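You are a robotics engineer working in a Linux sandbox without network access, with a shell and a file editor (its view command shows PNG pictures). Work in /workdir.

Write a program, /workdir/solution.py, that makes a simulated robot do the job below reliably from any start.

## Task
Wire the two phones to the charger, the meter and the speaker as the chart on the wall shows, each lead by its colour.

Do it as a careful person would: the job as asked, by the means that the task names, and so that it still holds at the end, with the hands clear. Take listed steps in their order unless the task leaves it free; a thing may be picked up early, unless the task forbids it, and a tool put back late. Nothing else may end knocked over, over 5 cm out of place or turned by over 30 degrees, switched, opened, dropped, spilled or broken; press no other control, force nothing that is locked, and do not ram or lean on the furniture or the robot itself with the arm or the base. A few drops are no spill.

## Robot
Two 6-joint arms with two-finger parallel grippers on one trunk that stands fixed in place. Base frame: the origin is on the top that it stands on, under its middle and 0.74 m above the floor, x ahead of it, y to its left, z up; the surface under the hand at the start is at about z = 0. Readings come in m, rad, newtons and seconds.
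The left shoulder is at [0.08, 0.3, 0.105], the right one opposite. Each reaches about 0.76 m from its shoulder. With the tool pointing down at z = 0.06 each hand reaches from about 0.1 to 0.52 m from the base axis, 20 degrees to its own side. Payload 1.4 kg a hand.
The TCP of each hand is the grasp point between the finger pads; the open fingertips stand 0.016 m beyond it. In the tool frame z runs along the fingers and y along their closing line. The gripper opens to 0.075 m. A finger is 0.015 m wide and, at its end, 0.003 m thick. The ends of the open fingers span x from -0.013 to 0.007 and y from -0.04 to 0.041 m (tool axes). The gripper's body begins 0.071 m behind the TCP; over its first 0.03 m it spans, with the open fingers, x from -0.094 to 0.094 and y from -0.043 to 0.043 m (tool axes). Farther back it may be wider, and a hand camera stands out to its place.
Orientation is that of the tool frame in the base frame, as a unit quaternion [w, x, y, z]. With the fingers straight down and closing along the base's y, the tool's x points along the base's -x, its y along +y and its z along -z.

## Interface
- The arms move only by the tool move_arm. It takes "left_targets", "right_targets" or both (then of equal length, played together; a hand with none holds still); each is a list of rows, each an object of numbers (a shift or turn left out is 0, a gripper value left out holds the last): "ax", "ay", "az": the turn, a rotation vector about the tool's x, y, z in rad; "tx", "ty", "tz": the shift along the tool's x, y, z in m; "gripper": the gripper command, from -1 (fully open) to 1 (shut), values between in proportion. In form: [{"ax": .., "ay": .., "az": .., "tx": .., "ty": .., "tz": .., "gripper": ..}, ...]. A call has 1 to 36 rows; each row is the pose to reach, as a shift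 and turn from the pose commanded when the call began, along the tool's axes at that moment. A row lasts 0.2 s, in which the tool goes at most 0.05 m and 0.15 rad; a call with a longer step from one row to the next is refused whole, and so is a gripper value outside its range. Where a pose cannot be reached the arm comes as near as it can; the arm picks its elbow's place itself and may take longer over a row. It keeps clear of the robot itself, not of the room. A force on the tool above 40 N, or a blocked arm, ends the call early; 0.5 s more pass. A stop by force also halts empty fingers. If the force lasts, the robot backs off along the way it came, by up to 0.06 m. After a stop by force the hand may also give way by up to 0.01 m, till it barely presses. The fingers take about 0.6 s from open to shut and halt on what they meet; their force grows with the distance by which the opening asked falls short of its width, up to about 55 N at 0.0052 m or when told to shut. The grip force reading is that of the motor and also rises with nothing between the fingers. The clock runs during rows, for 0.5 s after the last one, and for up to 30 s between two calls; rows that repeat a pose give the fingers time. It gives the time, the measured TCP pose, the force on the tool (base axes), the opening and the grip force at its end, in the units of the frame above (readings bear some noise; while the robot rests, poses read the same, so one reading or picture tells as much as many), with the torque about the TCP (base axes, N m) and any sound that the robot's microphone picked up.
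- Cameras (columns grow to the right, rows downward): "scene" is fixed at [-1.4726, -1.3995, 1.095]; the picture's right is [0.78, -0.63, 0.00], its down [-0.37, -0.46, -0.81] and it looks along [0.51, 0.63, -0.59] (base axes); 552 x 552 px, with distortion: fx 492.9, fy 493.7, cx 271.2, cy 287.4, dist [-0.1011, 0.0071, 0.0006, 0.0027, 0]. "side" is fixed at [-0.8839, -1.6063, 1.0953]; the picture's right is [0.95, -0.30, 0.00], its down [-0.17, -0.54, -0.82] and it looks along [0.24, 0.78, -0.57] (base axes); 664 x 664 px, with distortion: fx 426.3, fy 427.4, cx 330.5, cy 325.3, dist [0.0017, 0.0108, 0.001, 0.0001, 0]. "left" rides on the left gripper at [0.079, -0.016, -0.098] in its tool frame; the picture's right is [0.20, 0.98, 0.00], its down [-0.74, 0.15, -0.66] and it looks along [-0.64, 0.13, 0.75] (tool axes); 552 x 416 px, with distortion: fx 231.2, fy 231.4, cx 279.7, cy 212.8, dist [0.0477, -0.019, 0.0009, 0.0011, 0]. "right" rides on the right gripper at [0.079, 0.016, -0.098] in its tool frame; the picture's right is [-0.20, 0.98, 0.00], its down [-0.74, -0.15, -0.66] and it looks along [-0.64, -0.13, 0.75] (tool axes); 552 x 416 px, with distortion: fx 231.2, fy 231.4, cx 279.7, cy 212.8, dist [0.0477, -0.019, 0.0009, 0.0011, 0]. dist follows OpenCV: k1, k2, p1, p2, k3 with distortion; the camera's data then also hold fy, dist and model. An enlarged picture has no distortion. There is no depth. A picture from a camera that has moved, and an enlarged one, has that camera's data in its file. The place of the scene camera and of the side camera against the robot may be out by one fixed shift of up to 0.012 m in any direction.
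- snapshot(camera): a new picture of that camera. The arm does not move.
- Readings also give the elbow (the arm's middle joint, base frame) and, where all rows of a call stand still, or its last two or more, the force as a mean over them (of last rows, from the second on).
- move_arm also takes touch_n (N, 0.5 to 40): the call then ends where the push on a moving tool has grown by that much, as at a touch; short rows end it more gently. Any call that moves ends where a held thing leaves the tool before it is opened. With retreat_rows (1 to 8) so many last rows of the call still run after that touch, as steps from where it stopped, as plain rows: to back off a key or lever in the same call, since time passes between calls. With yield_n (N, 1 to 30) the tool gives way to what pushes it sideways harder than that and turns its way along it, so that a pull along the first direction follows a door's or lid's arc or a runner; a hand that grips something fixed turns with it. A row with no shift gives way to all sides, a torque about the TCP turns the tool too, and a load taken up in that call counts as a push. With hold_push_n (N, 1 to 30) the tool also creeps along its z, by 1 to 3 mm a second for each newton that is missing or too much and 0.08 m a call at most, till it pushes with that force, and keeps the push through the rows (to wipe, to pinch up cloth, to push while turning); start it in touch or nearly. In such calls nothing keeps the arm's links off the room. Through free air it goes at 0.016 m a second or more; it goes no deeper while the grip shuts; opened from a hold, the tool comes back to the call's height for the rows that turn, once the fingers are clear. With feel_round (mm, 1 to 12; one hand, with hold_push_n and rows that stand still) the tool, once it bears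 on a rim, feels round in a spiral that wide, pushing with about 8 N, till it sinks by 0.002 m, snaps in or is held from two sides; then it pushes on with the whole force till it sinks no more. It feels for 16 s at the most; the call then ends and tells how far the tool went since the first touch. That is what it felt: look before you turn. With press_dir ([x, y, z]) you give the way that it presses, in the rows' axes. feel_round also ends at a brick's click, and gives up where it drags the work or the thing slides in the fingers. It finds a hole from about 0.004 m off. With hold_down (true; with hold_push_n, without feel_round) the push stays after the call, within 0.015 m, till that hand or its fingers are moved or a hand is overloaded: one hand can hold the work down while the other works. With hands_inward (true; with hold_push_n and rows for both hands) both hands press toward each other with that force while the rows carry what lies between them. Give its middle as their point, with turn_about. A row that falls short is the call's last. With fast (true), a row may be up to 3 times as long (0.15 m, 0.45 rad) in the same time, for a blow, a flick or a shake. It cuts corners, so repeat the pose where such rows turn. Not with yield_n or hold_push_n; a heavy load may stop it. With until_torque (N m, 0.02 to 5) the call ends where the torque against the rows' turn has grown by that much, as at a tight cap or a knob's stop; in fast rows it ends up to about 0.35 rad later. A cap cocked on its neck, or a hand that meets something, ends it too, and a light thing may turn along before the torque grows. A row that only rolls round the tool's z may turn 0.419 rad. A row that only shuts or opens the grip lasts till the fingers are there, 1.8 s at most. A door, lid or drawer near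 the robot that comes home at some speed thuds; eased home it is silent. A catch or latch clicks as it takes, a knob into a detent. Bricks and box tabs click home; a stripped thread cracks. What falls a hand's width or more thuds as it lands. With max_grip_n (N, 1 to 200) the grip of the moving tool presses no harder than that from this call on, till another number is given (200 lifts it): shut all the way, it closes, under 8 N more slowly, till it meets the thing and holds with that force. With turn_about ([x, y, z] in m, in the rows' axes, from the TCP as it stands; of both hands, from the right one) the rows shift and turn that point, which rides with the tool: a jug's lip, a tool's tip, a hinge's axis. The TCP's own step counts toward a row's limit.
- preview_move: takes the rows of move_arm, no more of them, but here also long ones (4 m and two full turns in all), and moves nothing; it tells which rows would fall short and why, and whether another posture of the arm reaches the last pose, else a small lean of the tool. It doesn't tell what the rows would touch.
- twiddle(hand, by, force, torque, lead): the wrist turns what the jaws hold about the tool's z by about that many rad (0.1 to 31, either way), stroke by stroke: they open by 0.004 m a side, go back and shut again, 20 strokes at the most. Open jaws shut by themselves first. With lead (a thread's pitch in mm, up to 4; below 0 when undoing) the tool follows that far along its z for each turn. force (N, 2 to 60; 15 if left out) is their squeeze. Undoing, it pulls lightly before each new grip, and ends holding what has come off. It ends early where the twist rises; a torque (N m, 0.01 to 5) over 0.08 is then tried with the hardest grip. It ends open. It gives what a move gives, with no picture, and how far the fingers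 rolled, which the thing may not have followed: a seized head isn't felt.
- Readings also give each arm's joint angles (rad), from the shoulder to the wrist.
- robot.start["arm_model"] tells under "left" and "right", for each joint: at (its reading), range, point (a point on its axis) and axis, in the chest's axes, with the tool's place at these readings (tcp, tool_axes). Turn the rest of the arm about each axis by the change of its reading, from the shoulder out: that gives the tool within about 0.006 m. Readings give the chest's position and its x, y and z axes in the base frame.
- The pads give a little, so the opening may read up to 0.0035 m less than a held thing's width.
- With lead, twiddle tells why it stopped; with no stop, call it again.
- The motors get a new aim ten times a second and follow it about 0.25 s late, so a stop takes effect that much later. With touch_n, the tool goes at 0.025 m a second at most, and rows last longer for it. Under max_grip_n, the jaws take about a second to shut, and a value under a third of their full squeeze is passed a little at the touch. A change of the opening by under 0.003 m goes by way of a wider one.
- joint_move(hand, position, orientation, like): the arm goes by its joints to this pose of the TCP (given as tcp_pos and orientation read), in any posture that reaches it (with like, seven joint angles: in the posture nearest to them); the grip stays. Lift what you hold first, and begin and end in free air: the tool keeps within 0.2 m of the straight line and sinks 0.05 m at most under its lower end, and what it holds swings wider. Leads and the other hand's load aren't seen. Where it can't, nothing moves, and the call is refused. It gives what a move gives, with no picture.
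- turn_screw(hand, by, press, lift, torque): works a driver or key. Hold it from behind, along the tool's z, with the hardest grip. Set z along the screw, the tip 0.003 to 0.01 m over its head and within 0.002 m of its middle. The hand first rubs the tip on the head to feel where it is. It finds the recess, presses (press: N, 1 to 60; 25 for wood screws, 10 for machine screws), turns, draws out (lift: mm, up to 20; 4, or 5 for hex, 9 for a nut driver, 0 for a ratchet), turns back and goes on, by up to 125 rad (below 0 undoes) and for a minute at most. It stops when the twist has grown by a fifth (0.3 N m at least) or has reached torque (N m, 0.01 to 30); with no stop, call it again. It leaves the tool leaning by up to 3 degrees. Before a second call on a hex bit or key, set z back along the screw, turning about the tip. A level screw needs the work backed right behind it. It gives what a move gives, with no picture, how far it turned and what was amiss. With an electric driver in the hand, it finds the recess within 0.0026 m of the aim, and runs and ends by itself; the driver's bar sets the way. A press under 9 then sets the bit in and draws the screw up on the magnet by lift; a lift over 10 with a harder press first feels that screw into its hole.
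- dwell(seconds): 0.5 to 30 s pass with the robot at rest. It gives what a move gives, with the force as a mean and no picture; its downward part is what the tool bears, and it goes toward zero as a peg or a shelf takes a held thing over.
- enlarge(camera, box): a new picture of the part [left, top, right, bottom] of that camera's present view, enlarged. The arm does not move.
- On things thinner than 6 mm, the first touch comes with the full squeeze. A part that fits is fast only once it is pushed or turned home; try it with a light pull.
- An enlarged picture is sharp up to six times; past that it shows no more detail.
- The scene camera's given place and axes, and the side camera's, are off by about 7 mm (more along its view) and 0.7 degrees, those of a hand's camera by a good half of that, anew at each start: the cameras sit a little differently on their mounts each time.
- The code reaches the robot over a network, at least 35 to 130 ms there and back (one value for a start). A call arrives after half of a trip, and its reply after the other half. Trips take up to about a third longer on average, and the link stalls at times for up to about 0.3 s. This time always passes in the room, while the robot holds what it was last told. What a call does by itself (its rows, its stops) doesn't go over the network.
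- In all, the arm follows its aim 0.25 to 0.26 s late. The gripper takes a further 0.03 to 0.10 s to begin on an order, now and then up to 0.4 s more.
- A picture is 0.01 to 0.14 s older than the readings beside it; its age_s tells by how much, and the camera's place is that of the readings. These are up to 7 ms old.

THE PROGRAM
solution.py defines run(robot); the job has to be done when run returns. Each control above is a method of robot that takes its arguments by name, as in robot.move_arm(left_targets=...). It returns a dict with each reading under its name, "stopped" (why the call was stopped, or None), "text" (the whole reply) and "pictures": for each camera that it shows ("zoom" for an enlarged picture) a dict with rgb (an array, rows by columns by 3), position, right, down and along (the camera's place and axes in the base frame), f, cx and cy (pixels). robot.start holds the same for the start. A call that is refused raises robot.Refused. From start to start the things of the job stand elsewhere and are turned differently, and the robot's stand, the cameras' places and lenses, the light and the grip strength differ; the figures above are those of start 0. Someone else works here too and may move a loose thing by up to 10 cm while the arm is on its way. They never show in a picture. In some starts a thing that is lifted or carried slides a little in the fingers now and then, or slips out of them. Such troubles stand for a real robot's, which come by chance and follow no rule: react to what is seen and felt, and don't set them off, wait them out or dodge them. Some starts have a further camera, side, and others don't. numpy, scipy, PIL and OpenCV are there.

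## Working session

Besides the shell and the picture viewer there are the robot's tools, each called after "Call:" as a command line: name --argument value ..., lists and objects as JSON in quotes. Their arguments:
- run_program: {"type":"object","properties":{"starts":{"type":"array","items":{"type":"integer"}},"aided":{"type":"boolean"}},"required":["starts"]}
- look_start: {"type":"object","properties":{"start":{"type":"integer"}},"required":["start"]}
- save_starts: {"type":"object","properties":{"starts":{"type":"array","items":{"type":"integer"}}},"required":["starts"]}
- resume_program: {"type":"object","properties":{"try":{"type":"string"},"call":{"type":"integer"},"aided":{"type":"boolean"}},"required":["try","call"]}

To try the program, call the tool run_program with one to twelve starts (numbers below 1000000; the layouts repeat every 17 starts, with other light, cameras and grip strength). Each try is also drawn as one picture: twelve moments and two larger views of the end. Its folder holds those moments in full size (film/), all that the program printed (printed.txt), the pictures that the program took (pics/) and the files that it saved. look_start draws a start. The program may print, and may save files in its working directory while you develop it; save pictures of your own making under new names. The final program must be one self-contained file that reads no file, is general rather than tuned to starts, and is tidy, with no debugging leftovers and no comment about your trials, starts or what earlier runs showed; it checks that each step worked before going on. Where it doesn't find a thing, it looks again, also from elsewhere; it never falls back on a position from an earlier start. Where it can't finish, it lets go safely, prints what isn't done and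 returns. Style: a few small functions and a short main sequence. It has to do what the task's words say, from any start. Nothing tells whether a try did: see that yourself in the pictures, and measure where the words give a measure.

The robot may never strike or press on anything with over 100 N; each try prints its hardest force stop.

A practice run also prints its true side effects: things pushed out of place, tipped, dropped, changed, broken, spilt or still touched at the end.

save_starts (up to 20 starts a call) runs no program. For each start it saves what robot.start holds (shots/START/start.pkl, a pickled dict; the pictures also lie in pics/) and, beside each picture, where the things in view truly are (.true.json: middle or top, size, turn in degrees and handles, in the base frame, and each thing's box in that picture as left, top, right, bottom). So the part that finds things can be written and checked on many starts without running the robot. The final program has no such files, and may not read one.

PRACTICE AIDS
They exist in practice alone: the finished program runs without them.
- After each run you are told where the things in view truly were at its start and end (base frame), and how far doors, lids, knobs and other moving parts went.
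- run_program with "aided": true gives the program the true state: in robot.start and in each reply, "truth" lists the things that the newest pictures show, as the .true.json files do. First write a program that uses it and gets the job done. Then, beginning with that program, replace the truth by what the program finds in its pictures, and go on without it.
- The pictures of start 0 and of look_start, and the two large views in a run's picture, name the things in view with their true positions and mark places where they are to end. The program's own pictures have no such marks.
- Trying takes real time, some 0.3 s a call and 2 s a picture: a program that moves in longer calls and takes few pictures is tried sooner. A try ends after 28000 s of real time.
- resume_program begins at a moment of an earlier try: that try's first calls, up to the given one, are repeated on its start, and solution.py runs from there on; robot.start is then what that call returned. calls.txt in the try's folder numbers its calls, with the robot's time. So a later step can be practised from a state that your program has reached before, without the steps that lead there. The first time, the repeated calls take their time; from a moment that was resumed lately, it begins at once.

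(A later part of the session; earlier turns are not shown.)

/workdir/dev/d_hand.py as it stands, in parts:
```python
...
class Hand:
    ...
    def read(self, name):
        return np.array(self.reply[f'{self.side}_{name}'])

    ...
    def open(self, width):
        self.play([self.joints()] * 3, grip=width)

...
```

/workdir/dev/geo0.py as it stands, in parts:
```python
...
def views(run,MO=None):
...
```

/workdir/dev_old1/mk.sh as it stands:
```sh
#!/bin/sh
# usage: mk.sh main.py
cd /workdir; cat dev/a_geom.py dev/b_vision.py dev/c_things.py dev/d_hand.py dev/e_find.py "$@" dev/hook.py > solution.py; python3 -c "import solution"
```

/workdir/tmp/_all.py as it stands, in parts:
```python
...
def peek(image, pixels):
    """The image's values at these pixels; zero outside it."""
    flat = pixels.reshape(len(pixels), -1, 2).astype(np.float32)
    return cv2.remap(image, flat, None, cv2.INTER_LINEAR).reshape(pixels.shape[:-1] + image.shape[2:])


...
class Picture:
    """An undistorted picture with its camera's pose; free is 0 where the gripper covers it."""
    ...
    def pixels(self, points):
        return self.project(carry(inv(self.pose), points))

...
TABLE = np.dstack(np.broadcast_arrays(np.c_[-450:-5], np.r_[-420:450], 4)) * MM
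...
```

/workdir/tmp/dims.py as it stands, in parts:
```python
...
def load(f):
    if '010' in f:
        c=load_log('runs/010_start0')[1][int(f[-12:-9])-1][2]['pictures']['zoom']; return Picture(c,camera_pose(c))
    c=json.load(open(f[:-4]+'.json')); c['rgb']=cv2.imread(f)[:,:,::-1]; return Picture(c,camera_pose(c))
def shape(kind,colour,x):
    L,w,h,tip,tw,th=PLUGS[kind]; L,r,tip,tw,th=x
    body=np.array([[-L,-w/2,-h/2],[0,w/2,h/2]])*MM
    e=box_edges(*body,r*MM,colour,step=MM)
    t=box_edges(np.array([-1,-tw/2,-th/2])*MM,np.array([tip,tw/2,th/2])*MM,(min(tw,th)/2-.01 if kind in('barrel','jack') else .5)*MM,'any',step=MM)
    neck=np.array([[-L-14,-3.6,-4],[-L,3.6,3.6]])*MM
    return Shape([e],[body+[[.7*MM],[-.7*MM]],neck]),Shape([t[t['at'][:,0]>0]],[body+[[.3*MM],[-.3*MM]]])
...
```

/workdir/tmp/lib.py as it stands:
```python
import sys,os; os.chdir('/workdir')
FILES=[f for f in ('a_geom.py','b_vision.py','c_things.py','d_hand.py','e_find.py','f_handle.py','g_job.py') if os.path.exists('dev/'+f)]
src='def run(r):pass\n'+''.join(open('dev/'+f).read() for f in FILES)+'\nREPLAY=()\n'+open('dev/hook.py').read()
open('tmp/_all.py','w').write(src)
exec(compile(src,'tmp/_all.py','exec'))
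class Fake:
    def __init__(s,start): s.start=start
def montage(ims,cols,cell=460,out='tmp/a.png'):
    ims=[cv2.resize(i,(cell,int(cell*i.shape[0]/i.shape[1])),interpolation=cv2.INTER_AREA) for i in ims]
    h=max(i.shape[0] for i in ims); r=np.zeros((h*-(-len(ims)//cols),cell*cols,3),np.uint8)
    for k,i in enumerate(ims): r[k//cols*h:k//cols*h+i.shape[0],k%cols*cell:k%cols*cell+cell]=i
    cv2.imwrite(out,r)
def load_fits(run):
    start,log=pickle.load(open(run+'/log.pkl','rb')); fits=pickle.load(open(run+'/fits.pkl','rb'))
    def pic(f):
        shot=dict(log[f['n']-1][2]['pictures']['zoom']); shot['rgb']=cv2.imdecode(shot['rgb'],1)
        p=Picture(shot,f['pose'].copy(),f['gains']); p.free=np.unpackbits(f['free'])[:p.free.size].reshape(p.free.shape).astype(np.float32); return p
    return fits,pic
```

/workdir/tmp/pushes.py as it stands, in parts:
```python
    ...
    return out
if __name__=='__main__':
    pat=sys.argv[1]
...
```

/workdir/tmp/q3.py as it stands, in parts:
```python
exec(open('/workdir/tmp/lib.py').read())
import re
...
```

```bash
cd /workdir; cat > tmp/top.py <<'E'
exec(open('/workdir/tmp/lib.py').read())
def load_views(run):
    out=[]
    for x,y,rgb,free,pose,f,c in pickle.load(open(f'runs/{run}/views.pkl','rb')):
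        p=Picture.__new__(Picture); p.rgb=rgb.astype(np.float32); p.hsv=cv2.cvtColor(p.rgb,cv2.COLOR_RGB2HSV); p.free=free.astype(np.float32); p.pose=pose; p.f=f; p.centre=c; out.append(p)
    return out
def mosaic(views):
    im=np.zeros(TABLE.shape,np.float32); best=np.full(TABLE.shape[:2],9.)
    for p in views:
        u=p.pixels(TABLE); seen=peek(p.free,u)>.99; d=norm(TABLE-p.pose[:3,3],axis=-1); m=seen&(d<best)
        im[m]=peek(p.rgb,u)[m]; best[m]=d[m]
    return np.ascontiguousarray((np.clip(im,0,1)**.7*255).astype(np.uint8)[::-1,::-1,::-1])
if __name__=='__main__':
    ims=[]
    for r in sys.argv[1:]:
        im=np.ascontiguousarray(mosaic(load_views(r))[10:370,130:790]); cv2.putText(im,str(int(r.split('start')[1])%17),(4,24),0,.8,(0,255,255),2); ims.append(im)
    montage(ims,2,690)
E
python3 tmp/top.py 016_start{17,18,20,21,24,25}; cp tmp/a.png tmp/b.png;  python3 tmp/top.py 016_start{26,27,29,31,32,33}
```

```text
(no output)
```

View /workdir/tmp/b.png

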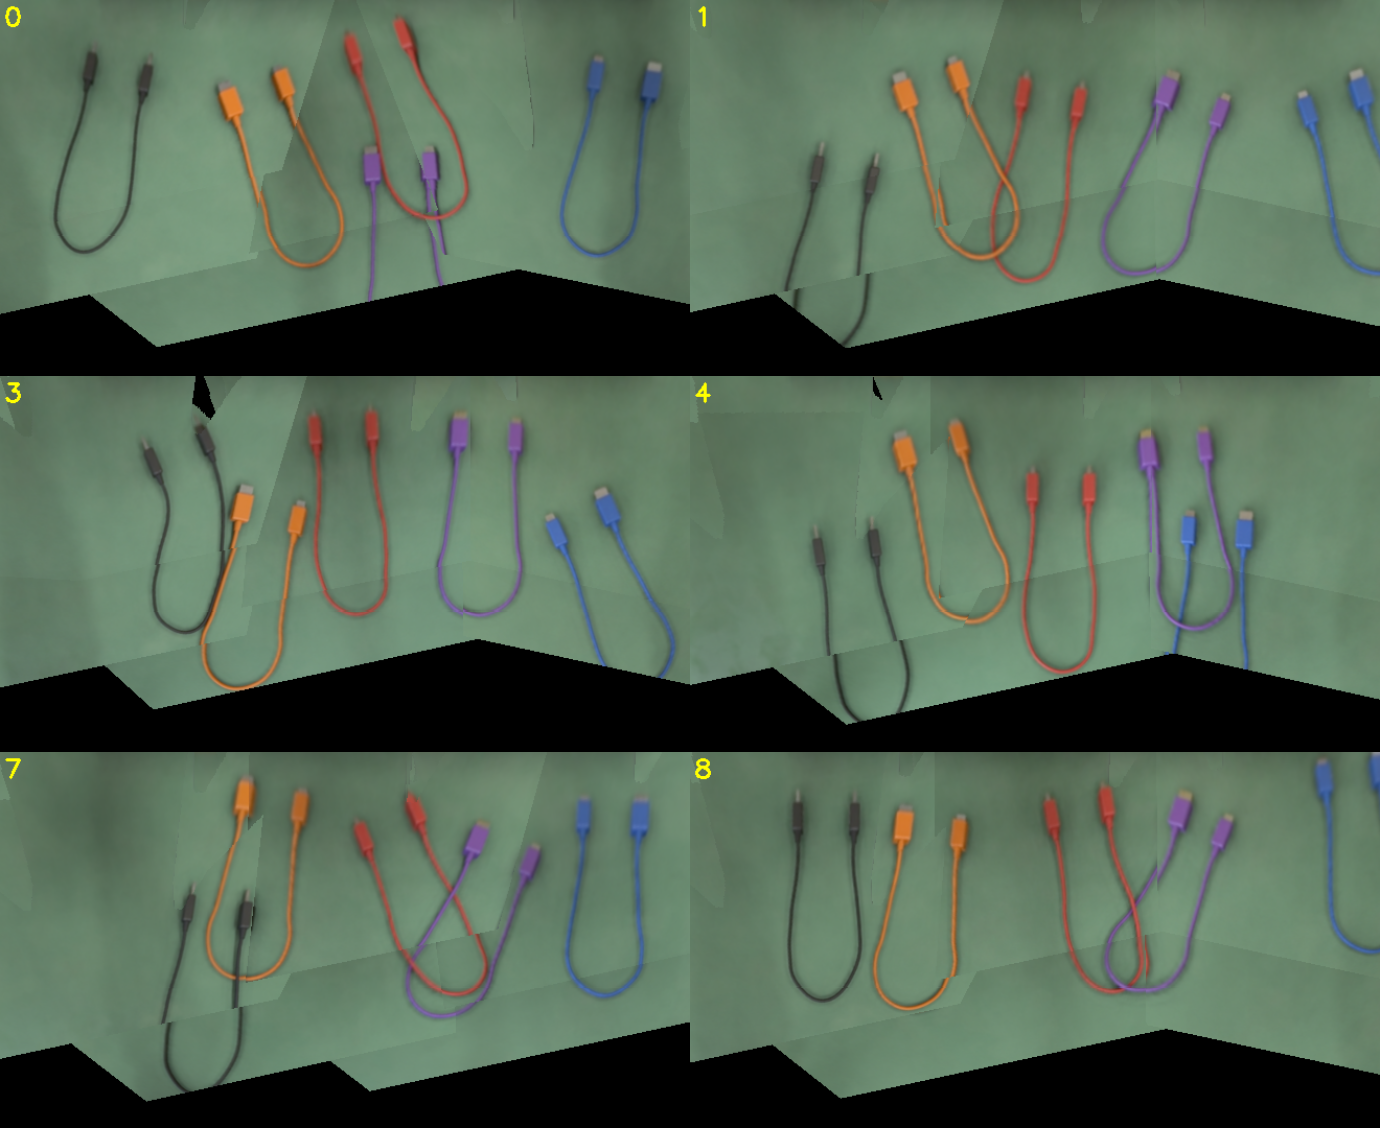

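View /workdir/tmp/a.png

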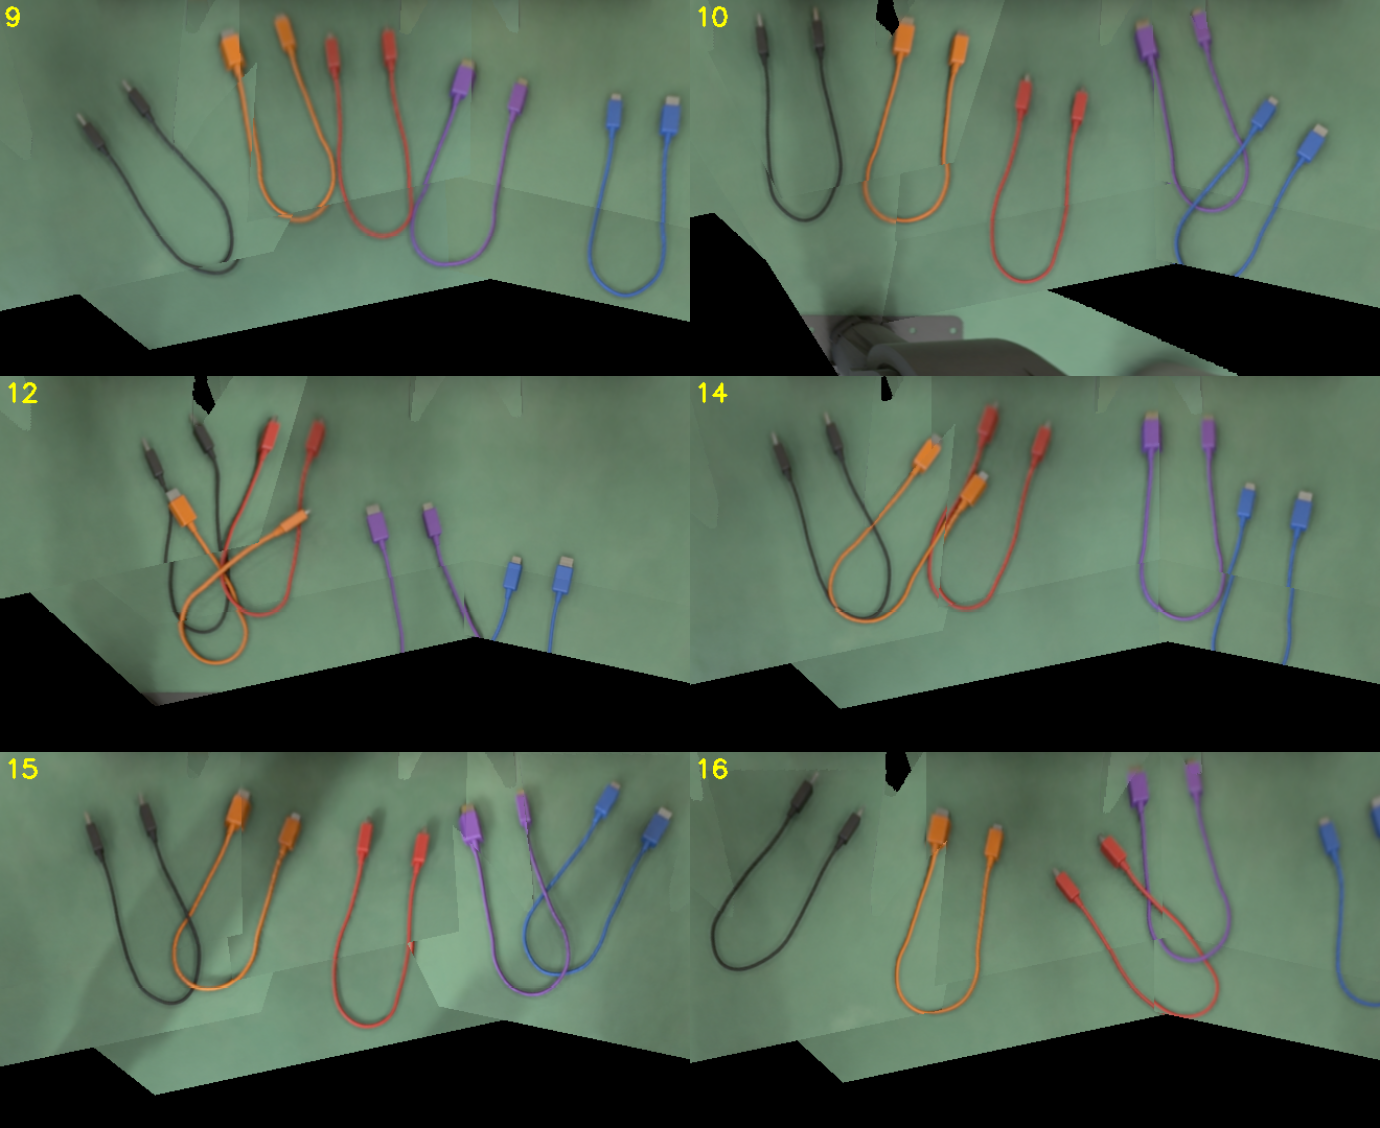

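```bash
cd /workdir && wc -l dev/*.py && cat dev/mk.sh
```

```text
    80 dev/a_geom.py
   214 dev/b_vision.py
    36 dev/base.py
   101 dev/c_things.py
   231 dev/d_hand.py
    17 dev/e1.py
    16 dev/e2.py
    19 dev/e3.py
    22 dev/e4.py
    13 dev/e5.py
    95 dev/e_find.py
   276 dev/f_handle.py
   159 dev/g_job.py
    90 dev/geo0.py
    54 dev/hook.py
    11 dev/t1.py
    45 dev/t2.py
    45 dev/t3.py
    22 dev/t4.py
    25 dev/t5.py
   121 dev/vis0.py
    22 dev/x1.py
    65 dev/x2.py
    78 dev/x3.py
   102 dev/x4.py
    16 dev/x5.py
     9 dev/x6.py
  1984 total
#!/bin/sh
# usage: mk.sh [extra.py ...]   builds the development solution.py (with hook)
cd /workdir; (cat dev/a_geom.py dev/b_vision.py dev/c_things.py dev/d_hand.py dev/e_find.py dev/f_handle.py dev/g_job.py; echo "REPLAY=()"; cat /dev/null "$@" dev/hook.py) > solution.py; python3 -c "import solution"
```

```bash
cd /workdir && cat dev/a_geom.py dev/b_vision.py dev/c_things.py
```

```text
"""Wire two phones, a charger, a meter and a speaker with five coloured leads, as the wall chart shows.

Poses are 4 x 4 matrices in metres. The world frame is the shelf's: x points into the devices, whose
faces lie at x = 0, and z = 0 is the table. A plug's frame sits in the middle of the front of its
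body, with x along its metal tip, so that it equals the socket's frame once the plug is home.
"""
from collections import Counter, namedtuple
from itertools import groupby, permutations, product

import cv2
import numpy as np
from numpy.linalg import inv, norm
from scipy.spatial.transform import Rotation

MM = 0.001
DEG = np.pi / 180
RNG = np.random.default_rng(0)


class Trouble(Exception):
    """A step did not work."""


# ---------------------------------------------------------------- geometry

def rot(vector):
    return cv2.Rodrigues(np.array(vector, float))[0]


def frame(place=(0, 0, 0), axes=np.eye(3)):
    pose = np.eye(4)
    pose[:3, :3], pose[:3, 3] = axes, place
    return pose


def shift(x=0., y=0., z=0.):
    return frame((x, y, z))


def nudge(step):
    """The pose for a shift and a rotation vector."""
    return frame(step[:3], rot(step[3:]))


def gap(a, b):
    """The shift and rotation vector from pose a to pose b, in a's axes."""
    step = inv(a) @ b
    return np.r_[step[:3, 3], Rotation.from_matrix(step[:3, :3]).as_rotvec()]


def level(place, yaw=0.):
    return frame(place, rot([0, 0, yaw]))


def tool(place, yaw=0., tilt=0.):
    """A tool pose whose fingers point down, and forward by tilt."""
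    return level(place, yaw) @ frame(axes=rot([0, np.pi - tilt, 0]))


def heading(pose):
    """The yaw of a plug or a tool, taken from its y axis."""
    return np.arctan2(-pose[0, 1], pose[1, 1])


def carry(pose, points):
    return np.asarray(points) @ np.swapaxes(pose[..., :3, :3], -1, -2) + (
        pose[:3, 3] if pose.ndim == 2 else pose[:, None, :3, 3])


def unit(v):
    return v / (norm(v, axis=-1, keepdims=True) + 1e-12)


def dot(a, b):
    return (a * b).sum(-1)


def grid(*axes):
    return np.stack(np.meshgrid(*axes, indexing='ij'), -1).reshape(-1, len(axes))


# ---------------------------------------------------------------- pictures

# hue and its half width in degrees, least and most saturation, most brightness
TINTS = {'red': (3, 9, .5, 2, 2), 'orange': (22, 7, .58, 2, 2), 'yellow': (48, 9, .6, 2, 2),
         'wood': (37, 8, .28, .62, 2), 'green': (122, 30, .18, .48, 2), 'pink': (342, 18, .18, .48, 2),
         'purple': (275, 22, .3, 2, 2), 'blue': (223, 14, .38, 2, 2), 'black': (0, 200, -1, .21, .3),
         'grey': (0, 200, -1, .26, 2), 'any': (0, 200, -1, 2, 2)}
TINT = {name: i for i, name in enumerate(TINTS)}
TINT_TABLE = np.array(list(TINTS.values()), np.float32)
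TABLE_COLOUR = np.float32([.285, .4, .295])  # pictures are balanced so that the green table has this colour


def likeness(hsv, tint):
    """How well colours match a tint, from 0 to 1."""
    hue, width, low, high, bright = np.moveaxis(TINT_TABLE[tint], -1, 0)
    off = np.abs((hsv[..., 0] - hue + 180) % 360 - 180)
    room = np.minimum(np.minimum(hsv[..., 1] - low, high - hsv[..., 1]), 2 * (bright - hsv[..., 2]))
    return np.clip((width - off) / 6 + .5, 0, 1) * np.clip(room / .1 + .5, 0, 1)


def peek(image, pixels):
    """The image's values at these pixels; zero outside it."""
    flat = pixels.reshape(len(pixels), -1, 2).astype(np.float32)
    return cv2.remap(image, flat, None, cv2.INTER_LINEAR).reshape(pixels.shape[:-1] + image.shape[2:])


def balance(rgb, gains):
    """Gains that give the table its standard colour; the given ones if it is hardly in view."""
    some = cv2.blur(rgb.astype(np.float32), (5, 5))[::4, ::4]
    hsv = cv2.cvtColor(some, cv2.COLOR_RGB2HSV)
    table = some[(np.abs(hsv[..., 0] - 105) < 40) & (hsv[..., 1] > .22) & (hsv[..., 2] > .6 * hsv[..., 2].mean())]
    if gains is None:
        return TABLE_COLOUR / np.median(table, 0)
    if len(table) < .1 * hsv[..., 0].size:
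        return gains
    return gains * TABLE_COLOUR[1] / (gains[1] * np.median(table[:, 1]))


class Picture:
    """An undistorted picture with its camera's pose; free is 0 where the gripper covers it."""

    def __init__(self, shot, pose, gains):
        self.rgb = cv2.GaussianBlur(shot['rgb'] * gains, (0, 0), .7)
        self.hsv = cv2.cvtColor(self.rgb, cv2.COLOR_RGB2HSV)
        self.f, self.centre, self.pose = shot['f'], np.array([shot['cx'], shot['cy']]), pose
        self.free = np.ones(self.rgb.shape[:2], np.float32)

    def project(self, points):
        """Pixels of points given in the camera's frame."""
        return self.centre + self.f * points[..., :2] / np.maximum(points[..., 2:], MM)

    def pixels(self, points):
        return self.project(carry(inv(self.pose), points))

    def cover(self, points, margin):
        """Mark the hull of these points as covered."""
        hull = cv2.convexHull(np.rint(self.pixels(points)).astype(np.int32))
        cv2.fillConvexPoly(self.free, hull, 0)
        cv2.polylines(self.free, [hull], True, 0, max(1, int(2 * margin * self.f / .12)))

    def match(self, spots, poses, blur):
        """For each pose, how well spots (x, y, z, tint, weight) show their tints."""
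        total = 0
        for tint in np.unique(spots[:, 3]):
            like = cv2.GaussianBlur((likeness(self.hsv, int(tint)) - .5) * self.free, (0, 0), blur)
            some = spots[spots[:, 3] == tint]
            total = total + peek(like, self.pixels(carry(poses, some[:, :3]))) @ some[:, 4]
        return 2 * total / np.abs(spots[:, 4]).sum()


def spots(tint, weight, xs, ys, zs):
    return grid(xs, ys, zs, [TINT[tint]], [weight])


# ---------------------------------------------------------------- fitting shapes to pictures

EDGE = np.dtype([('at', float, 3), ('n1', float, 3), ('n2', float, 3), ('radius', float),
                 ('inside', int), ('outside', int), ('weight', float), ('hole', bool)])


def box_edges(low, high, radius, inside, outside='any', step=4 * MM, keep=lambda normal: True):
    """Samples along the rounded edges of a box, each with the normals of its two faces."""
    low, high, rows = np.add(low, radius), np.subtract(high, radius), []
    for axis, s1, s2 in grid(range(3), (-1, 1), (-1, 1)):
        n1, n2 = s1 * np.eye(3)[axis - 1], s2 * np.eye(3)[axis - 2]
        count = int(round((high - low)[axis] / step)) * keep(n1 + n2)
        for i in range(count):
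            at = np.where(n1 + n2 > 0, high, low)
            at[axis] = low[axis] + (i + .5) / count * (high - low)[axis]
            rows.append((at, n1, n2, radius, TINT[inside], TINT[outside], 1, False))
    return np.array(rows, EDGE)


def corner_edges(low, high, radius, inside):
    """Samples on the rounded corners of a box."""
    rows = []
    for *signs, axis, angle in grid((-1, 1), (-1, 1), (-1, 1), range(3), (30, 60)):
        pole, side = (np.roll(v, axis) * signs for v in ([1, 0, 0], [0, np.cos(angle * DEG), np.sin(angle * DEG)]))
        at = np.where(np.greater(signs, 0), high - radius, low + radius)
        rows.append((at, pole, side, radius, TINT[inside], TINT['any'], 1, False))
    return np.array(rows, EDGE)


def patch_edges(corners, normal, inside, outside, count, hole=False):
    """Samples round a flat patch."""
    rows = []
    for a, b in zip(corners, np.roll(corners, -1, 0)):
        out = unit(np.cross(b - a, normal))
        out *= np.sign(out @ (a - corners.mean(0)))
        for t in np.linspace(0, 1, count + 2)[1:-1]:
            rows.append((a + t * (b - a), normal, unit(.01 * out - normal), 0, TINT[inside], TINT[outside],
                         1 + hole, hole))
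    return np.array(rows, EDGE)


class Shape:
    """Edge samples, and boxes (low and high corner) that can hide them.

    Side faces seen at a flatter angle than glance only mirror what lies behind them, and count as unseen.
    """

    def __init__(self, edges, solids, glance=0.):
        self.edges, self.solids, self.glance = np.concatenate(edges), np.array(solids), glance

    def outline(self, picture, pose):
        """The samples that are seen, with their points and outward normals in the camera's frame."""
        view, edges = inv(picture.pose) @ pose, self.edges
        eye = inv(view)[:3, 3]
        sight = unit(edges['at'] - eye)
        out = unit(np.cross(np.cross(edges['n1'], edges['n2']), sight))
        out *= np.sign(dot(out, edges['n1'] + edges['n2']))[:, None]
        at = edges['at'] + edges['radius'][:, None] * out
        hits = (self.solids - (at + .5 * MM * out)[:, None, None]) / (eye - at + 1e-9)[:, None, None]
        hidden = (np.maximum(hits.min(2).max(2), .005) < np.minimum(hits.max(2).min(2), 1)).any(1)
        at = carry(view, at)
        first, second = (dot(edges[n], sight) + self.glance * edges[n][:, 1] ** 2 < 0 for n in ('n1', 'n2'))
        seen = (first != second) & ~hidden & (at[:, 2] > .03)
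        seen &= peek(picture.free, picture.project(at)) > .99
        return edges[seen], at[seen], out[seen] @ view[:3, :3].T


def find_edges(picture, edges, pixels, normals, reach, blur):
    """Along each normal, the three likeliest edges: their distances in pixels and their strengths."""
    steps = np.arange(-reach - 3., reach + 4) * blur
    line = pixels[:, None] + steps[:, None] * normals[:, None]
    side = 1.5 * blur * normals[:, None, ::-1] * [1, -1]
    colour = sum(peek(picture.rgb, line + s * side) for s in (-1, 0, 1)) / 3
    hsv = cv2.cvtColor(colour, cv2.COLOR_RGB2HSV)
    inside, outside = likeness(hsv, edges['inside'][:, None]), likeness(hsv, edges['outside'][:, None])
    change = colour[:, 2:] - colour[:, :-2]
    dark, telling = edges['hole'][:, None], edges['inside'][:, None] < TINT['black']
    slope = np.where(dark, np.maximum(change.sum(2), 0) / 1.7, norm(change, axis=2))
    free = peek(picture.free, line) > .99
    gate = inside[:, :-6] * outside[:, 6:] * (1 - .9 * telling * inside[:, 6:]) * free[:, :-6] * free[:, 6:]
    peak = (slope[:, 2:-2] >= slope[:, 1:-3]) & (slope[:, 2:-2] >= slope[:, 3:-1])
    strength = np.sqrt(slope[:, 2:-2] * gate * peak / (colour[:, 3:-3].max(2) + .1))
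    strength *= np.where(dark, np.sqrt(strength / (strength.max(1, keepdims=True) + 1e-9)), 1)
    i, j = np.arange(len(edges))[:, None], np.argsort(-strength, 1)[:, :3]
    before, at, after = (slope[i, j + k] for k in (1, 2, 3))
    distance = steps[3:-3][j] + blur * np.clip(.5 * (before - after) / (before - 2 * at + after - 1e-9), -.5, .5)
    return distance, np.clip(strength[i, j] / .2 - .7, 0, 1.5)


def edge_equations(shape, picture, pose, reach):
    """Edges found near the shape's outline, and how each moves (in pixels) with a step of the pose."""
    edges, at, out = shape.outline(picture, pose)
    if len(edges) < 4:
        return None
    scale = picture.f / at[:, 2]
    blur = max(1., .17 * MM * np.median(scale))
    distance, strength = find_edges(picture, edges, picture.project(at), unit(out[:, :2]),
                                    int(np.clip(reach * np.median(scale) / blur, 2, 50)), blur)
    own = out @ (inv(picture.pose) @ pose)[:3, :3]
    rates = np.c_[own, np.cross(edges['at'], own)] * (scale / norm(out[:, :2], axis=1))[:, None]
    return distance, strength, rates, scale, .3 * edges['weight']


def fit(shape, pictures, prior, spread, reaches, start=None):
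    """The shape's pose, its covariance and the share of its outline that lies on edges.

    spread is the covariance of the prior in the shape's axes; reaches are the search distances in mm.
    """
    pose, stiffness = prior if start is None else start, inv(spread)
    for reach in np.multiply(reaches, MM):
        parts = [p for p in (edge_equations(shape, picture, pose, reach) for picture in pictures) if p]
        if not parts:
            return prior, spread, 0.
        distance, strength, rates, scale, weight = map(np.concatenate, zip(*parts))
        moved, loose = gap(prior, pose), rates / (reach * scale[:, None])
        steps = RNG.multivariate_normal(np.zeros(6), inv(stiffness + loose.T @ loose * 24 / len(rates)),
                                        48 if reach > MM else 1, method='cholesky')
        steps[0] = 0
        for share in (.4, .3, .2, .15, .1, .1, .07, .07):
            width = np.maximum(.6, reach * scale * share)[:, None]
            miss = distance - (steps @ rates.T)[..., None]
            pull = strength / (1 + (miss / width) ** 2 / 2) ** 2
            support = pull.sum(2) + .3
            pull *= weight[:, None] / width ** 2 / support[..., None]
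            hessian = (rates.T * pull.sum(2)[:, None]) @ rates + stiffness
            slope = (pull * miss).sum(2) @ rates - (steps + moved) @ stiffness
            steps += np.linalg.solve(hessian, slope[..., None])[..., 0]
        best = np.argmax(np.log(support) @ weight - dot((steps + moved) @ stiffness, steps + moved) / 2)
        pose = pose @ nudge(steps[best])
    close = np.abs(miss[best]) < np.maximum(1, .15 * MM * scale)[:, None]
    return pose, inv(hessian[best]), (close & (strength > 0)).any(1).mean()


def spread(shifts, turns, about=(0, 0, 0)):
    """The covariance of a pose that is unsure by shifts (mm) and by turns (degrees) about a point."""
    lever = np.eye(6)
    lever[:3, 3:] = np.cross(np.eye(3), about)
    return lever @ np.diag(np.r_[np.ones(3) * shifts * MM, np.ones(3) * turns * DEG] ** 2) @ lever.T


# ---------------------------------------------------------------- the things (sizes in mm)

SHELF_TOP, SHELF_FRONT, SHELF_ENDS = 30, -3.5, (-307.4, 227.7)
# y of the middle, width, depth, height, edge radius, tint
DEVICES = {'speaker': (175, 84, 70, 72, 2.8, 'grey'), 'white phone': (78, 66, 135, 15, 3.8, 'any'),
           'charger': (-40, 126, 90, 44, 3.4, 'grey'), 'meter': (-166, 84, 60, 44, 3.7, 'yellow'),
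           'pink phone': (-263, 66, 135, 15, 3.8, 'pink')}
# device, kind, y, z
SOCKETS = {'speaker 5 V': ('speaker', 'barrel', 195, 45), 'speaker AUX': ('speaker', 'jack', 155, 45),
           'white phone jack': ('white phone', 'jack', 97, 36.6), 'white phone USB': ('white phone', 'C', 70, 36.6),
           'charger 5 V': ('charger', 'barrel', 2, 45), 'charger 1': ('charger', 'A', -40, 45),
           'charger 2': ('charger', 'A', -82, 45), 'meter IN': ('meter', 'C', -146, 45),
           'meter OUT': ('meter', 'A', -186, 45), 'pink phone USB': ('pink phone', 'C', -263, 36.6)}
# half width and half height of the dark opening
OPENINGS = {'barrel': (2.7, 2.7), 'jack': (2, 2), 'A': (6.37, 2.46), 'C': (4.85, 1.8)}
# width and height of the body, length of the metal tip
PLUGS = {'barrel': (11, 11, 10), 'jack': (10, 10, 14), 'A': (16, 9, 9), 'C': (13, 8, 7)}
BODY = 26 * MM
MIDDLE = np.array([-BODY / 2, 0, 0])


def opening_edges(kind, y, z):
    wide, high = OPENINGS[kind]
    if wide == high:
        angles = np.arange(12) * np.pi / 6
        ring, count = np.c_[np.cos(angles), np.sin(angles)] / np.cos(np.pi / 12), 1
    else:
        ring, count = np.array([[-1, -1], [1, -1], [1, 1], [-1, 1]]), 4
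    corners = np.c_[0 * ring[:, 0], ring * [wide, high] + [y, z]] * MM
    return patch_edges(corners, [-1, 0, 0], 'any', 'any', count, hole=True)


def device_box(name):
    y, width, depth, height = DEVICES[name][:4]
    return np.array([[0, y - width / 2, SHELF_TOP], [depth, y + width / 2, SHELF_TOP + height]]) * MM


def device_edges(name):
    """A device's openings and its outline above the cradle, or a phone's screen."""
    (low, high), (radius, tint) = device_box(name), DEVICES[name][4:]
    parts = [opening_edges(*socket[1:]) for socket in SOCKETS.values() if socket[0] == name]
    if 'phone' in name:
        screen = grid((low[0] + 4 * MM, high[0] - 3 * MM), (low[1] + 4.1 * MM, high[1] - 4.1 * MM), [high[2]])
        return parts + [patch_edges(screen[[0, 1, 3, 2]], [0, 0, 1], 'grey', 'any', 14)]
    outline = box_edges(low, high, radius * MM, tint, keep=lambda normal: normal[2] >= 0)
    return parts + [outline[outline['at'][:, 2] > 40 * MM]]


def shelf_shape():
    board = np.array([[SHELF_FRONT, SHELF_ENDS[0], 0], [140, SHELF_ENDS[1], SHELF_TOP]]) * MM
    edges = [box_edges(*board, .3 * MM, 'wood', 'green', 5 * MM, lambda normal: normal[0] < 0 and normal[2] <= 0)]
    edges += [part for name in DEVICES for part in device_edges(name)]
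    return Shape(edges, np.array([board] + [device_box(name) for name in DEVICES]) + [[1.2 * MM], [-1.2 * MM]])


def shelf_spots():
    along = np.linspace(*SHELF_ENDS, 32)[1:-1]
    parts = [spots('wood', 1, [SHELF_FRONT], along, (4, 26)), spots('green', 1, (-9, -20), along, [0]),
             spots('green', 1, [SHELF_FRONT], np.add(SHELF_ENDS, (-5, 5)), (5, 10, 15))]
    for y, width, _, height, _, tint in DEVICES.values():
        across = y + np.linspace(-.42, .42, 6) * width
        parts.append(spots('grey' if tint == 'any' else tint, 1 + (tint in ('yellow', 'pink')), [0], across,
                           SHELF_TOP + height * np.array([.2, .55, .85])))
    return np.vstack(parts) * [MM, MM, MM, 1, 1]


def plug_box(size):
    return np.array([[-BODY, -size[0] / 2 * MM, -size[1] / 2 * MM], [0, size[0] / 2 * MM, size[1] / 2 * MM]])


def plug_shape(size, colour):
    """A plug's body. It is glossy, so its rim and any face seen at a flat angle take on other colours."""
    body, neck = plug_box(size), np.array([[-9, -2.9, -2.9], [0, 2.9, 2.9]]) * MM - [BODY, 0, 0]
    edges, black = np.r_[box_edges(*body, 2 * MM, colour, step=MM), corner_edges(*body, 2 * MM, colour)], colour == 'black'
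    edges['radius'] -= (.27 if black else .1) * MM
    edges['inside'][black | (edges['at'][:, 2] > 0) & (edges['at'][:, 0] > -3 * MM)] = TINT['any']
    edges['hole'] = black
    return Shape([edges], [body + [[.8 * MM], [-.8 * MM]], neck], .2 * black)


def plug_spots(colour):
    """Points on a plug and its cable, and round it, about the middle of its body."""
    return np.vstack([spots(colour, 1, np.linspace(-10, 10, 7), (-3.5, 0, 3.5), [0]),
                      spots(colour, 2, (-15, -19, -23, -27), [0], [0]),
                      spots(colour, -1, (-8, 0, 8), (-13, 13), [0]),
                      spots(colour, -1, (-22, -28), (-8, 8), [0]),
                      spots(colour, -1.5, (19, 23), (-3, 0, 3), [0])]) * [MM, MM, MM, 1, 1]


def middle(pose):
    """The middle of a plug's body."""
    return carry(pose, MIDDLE)


def socket_pose(name):
    return shift(0, *np.multiply(SOCKETS[name][2:], MM))


SHELF = shelf_shape()
```

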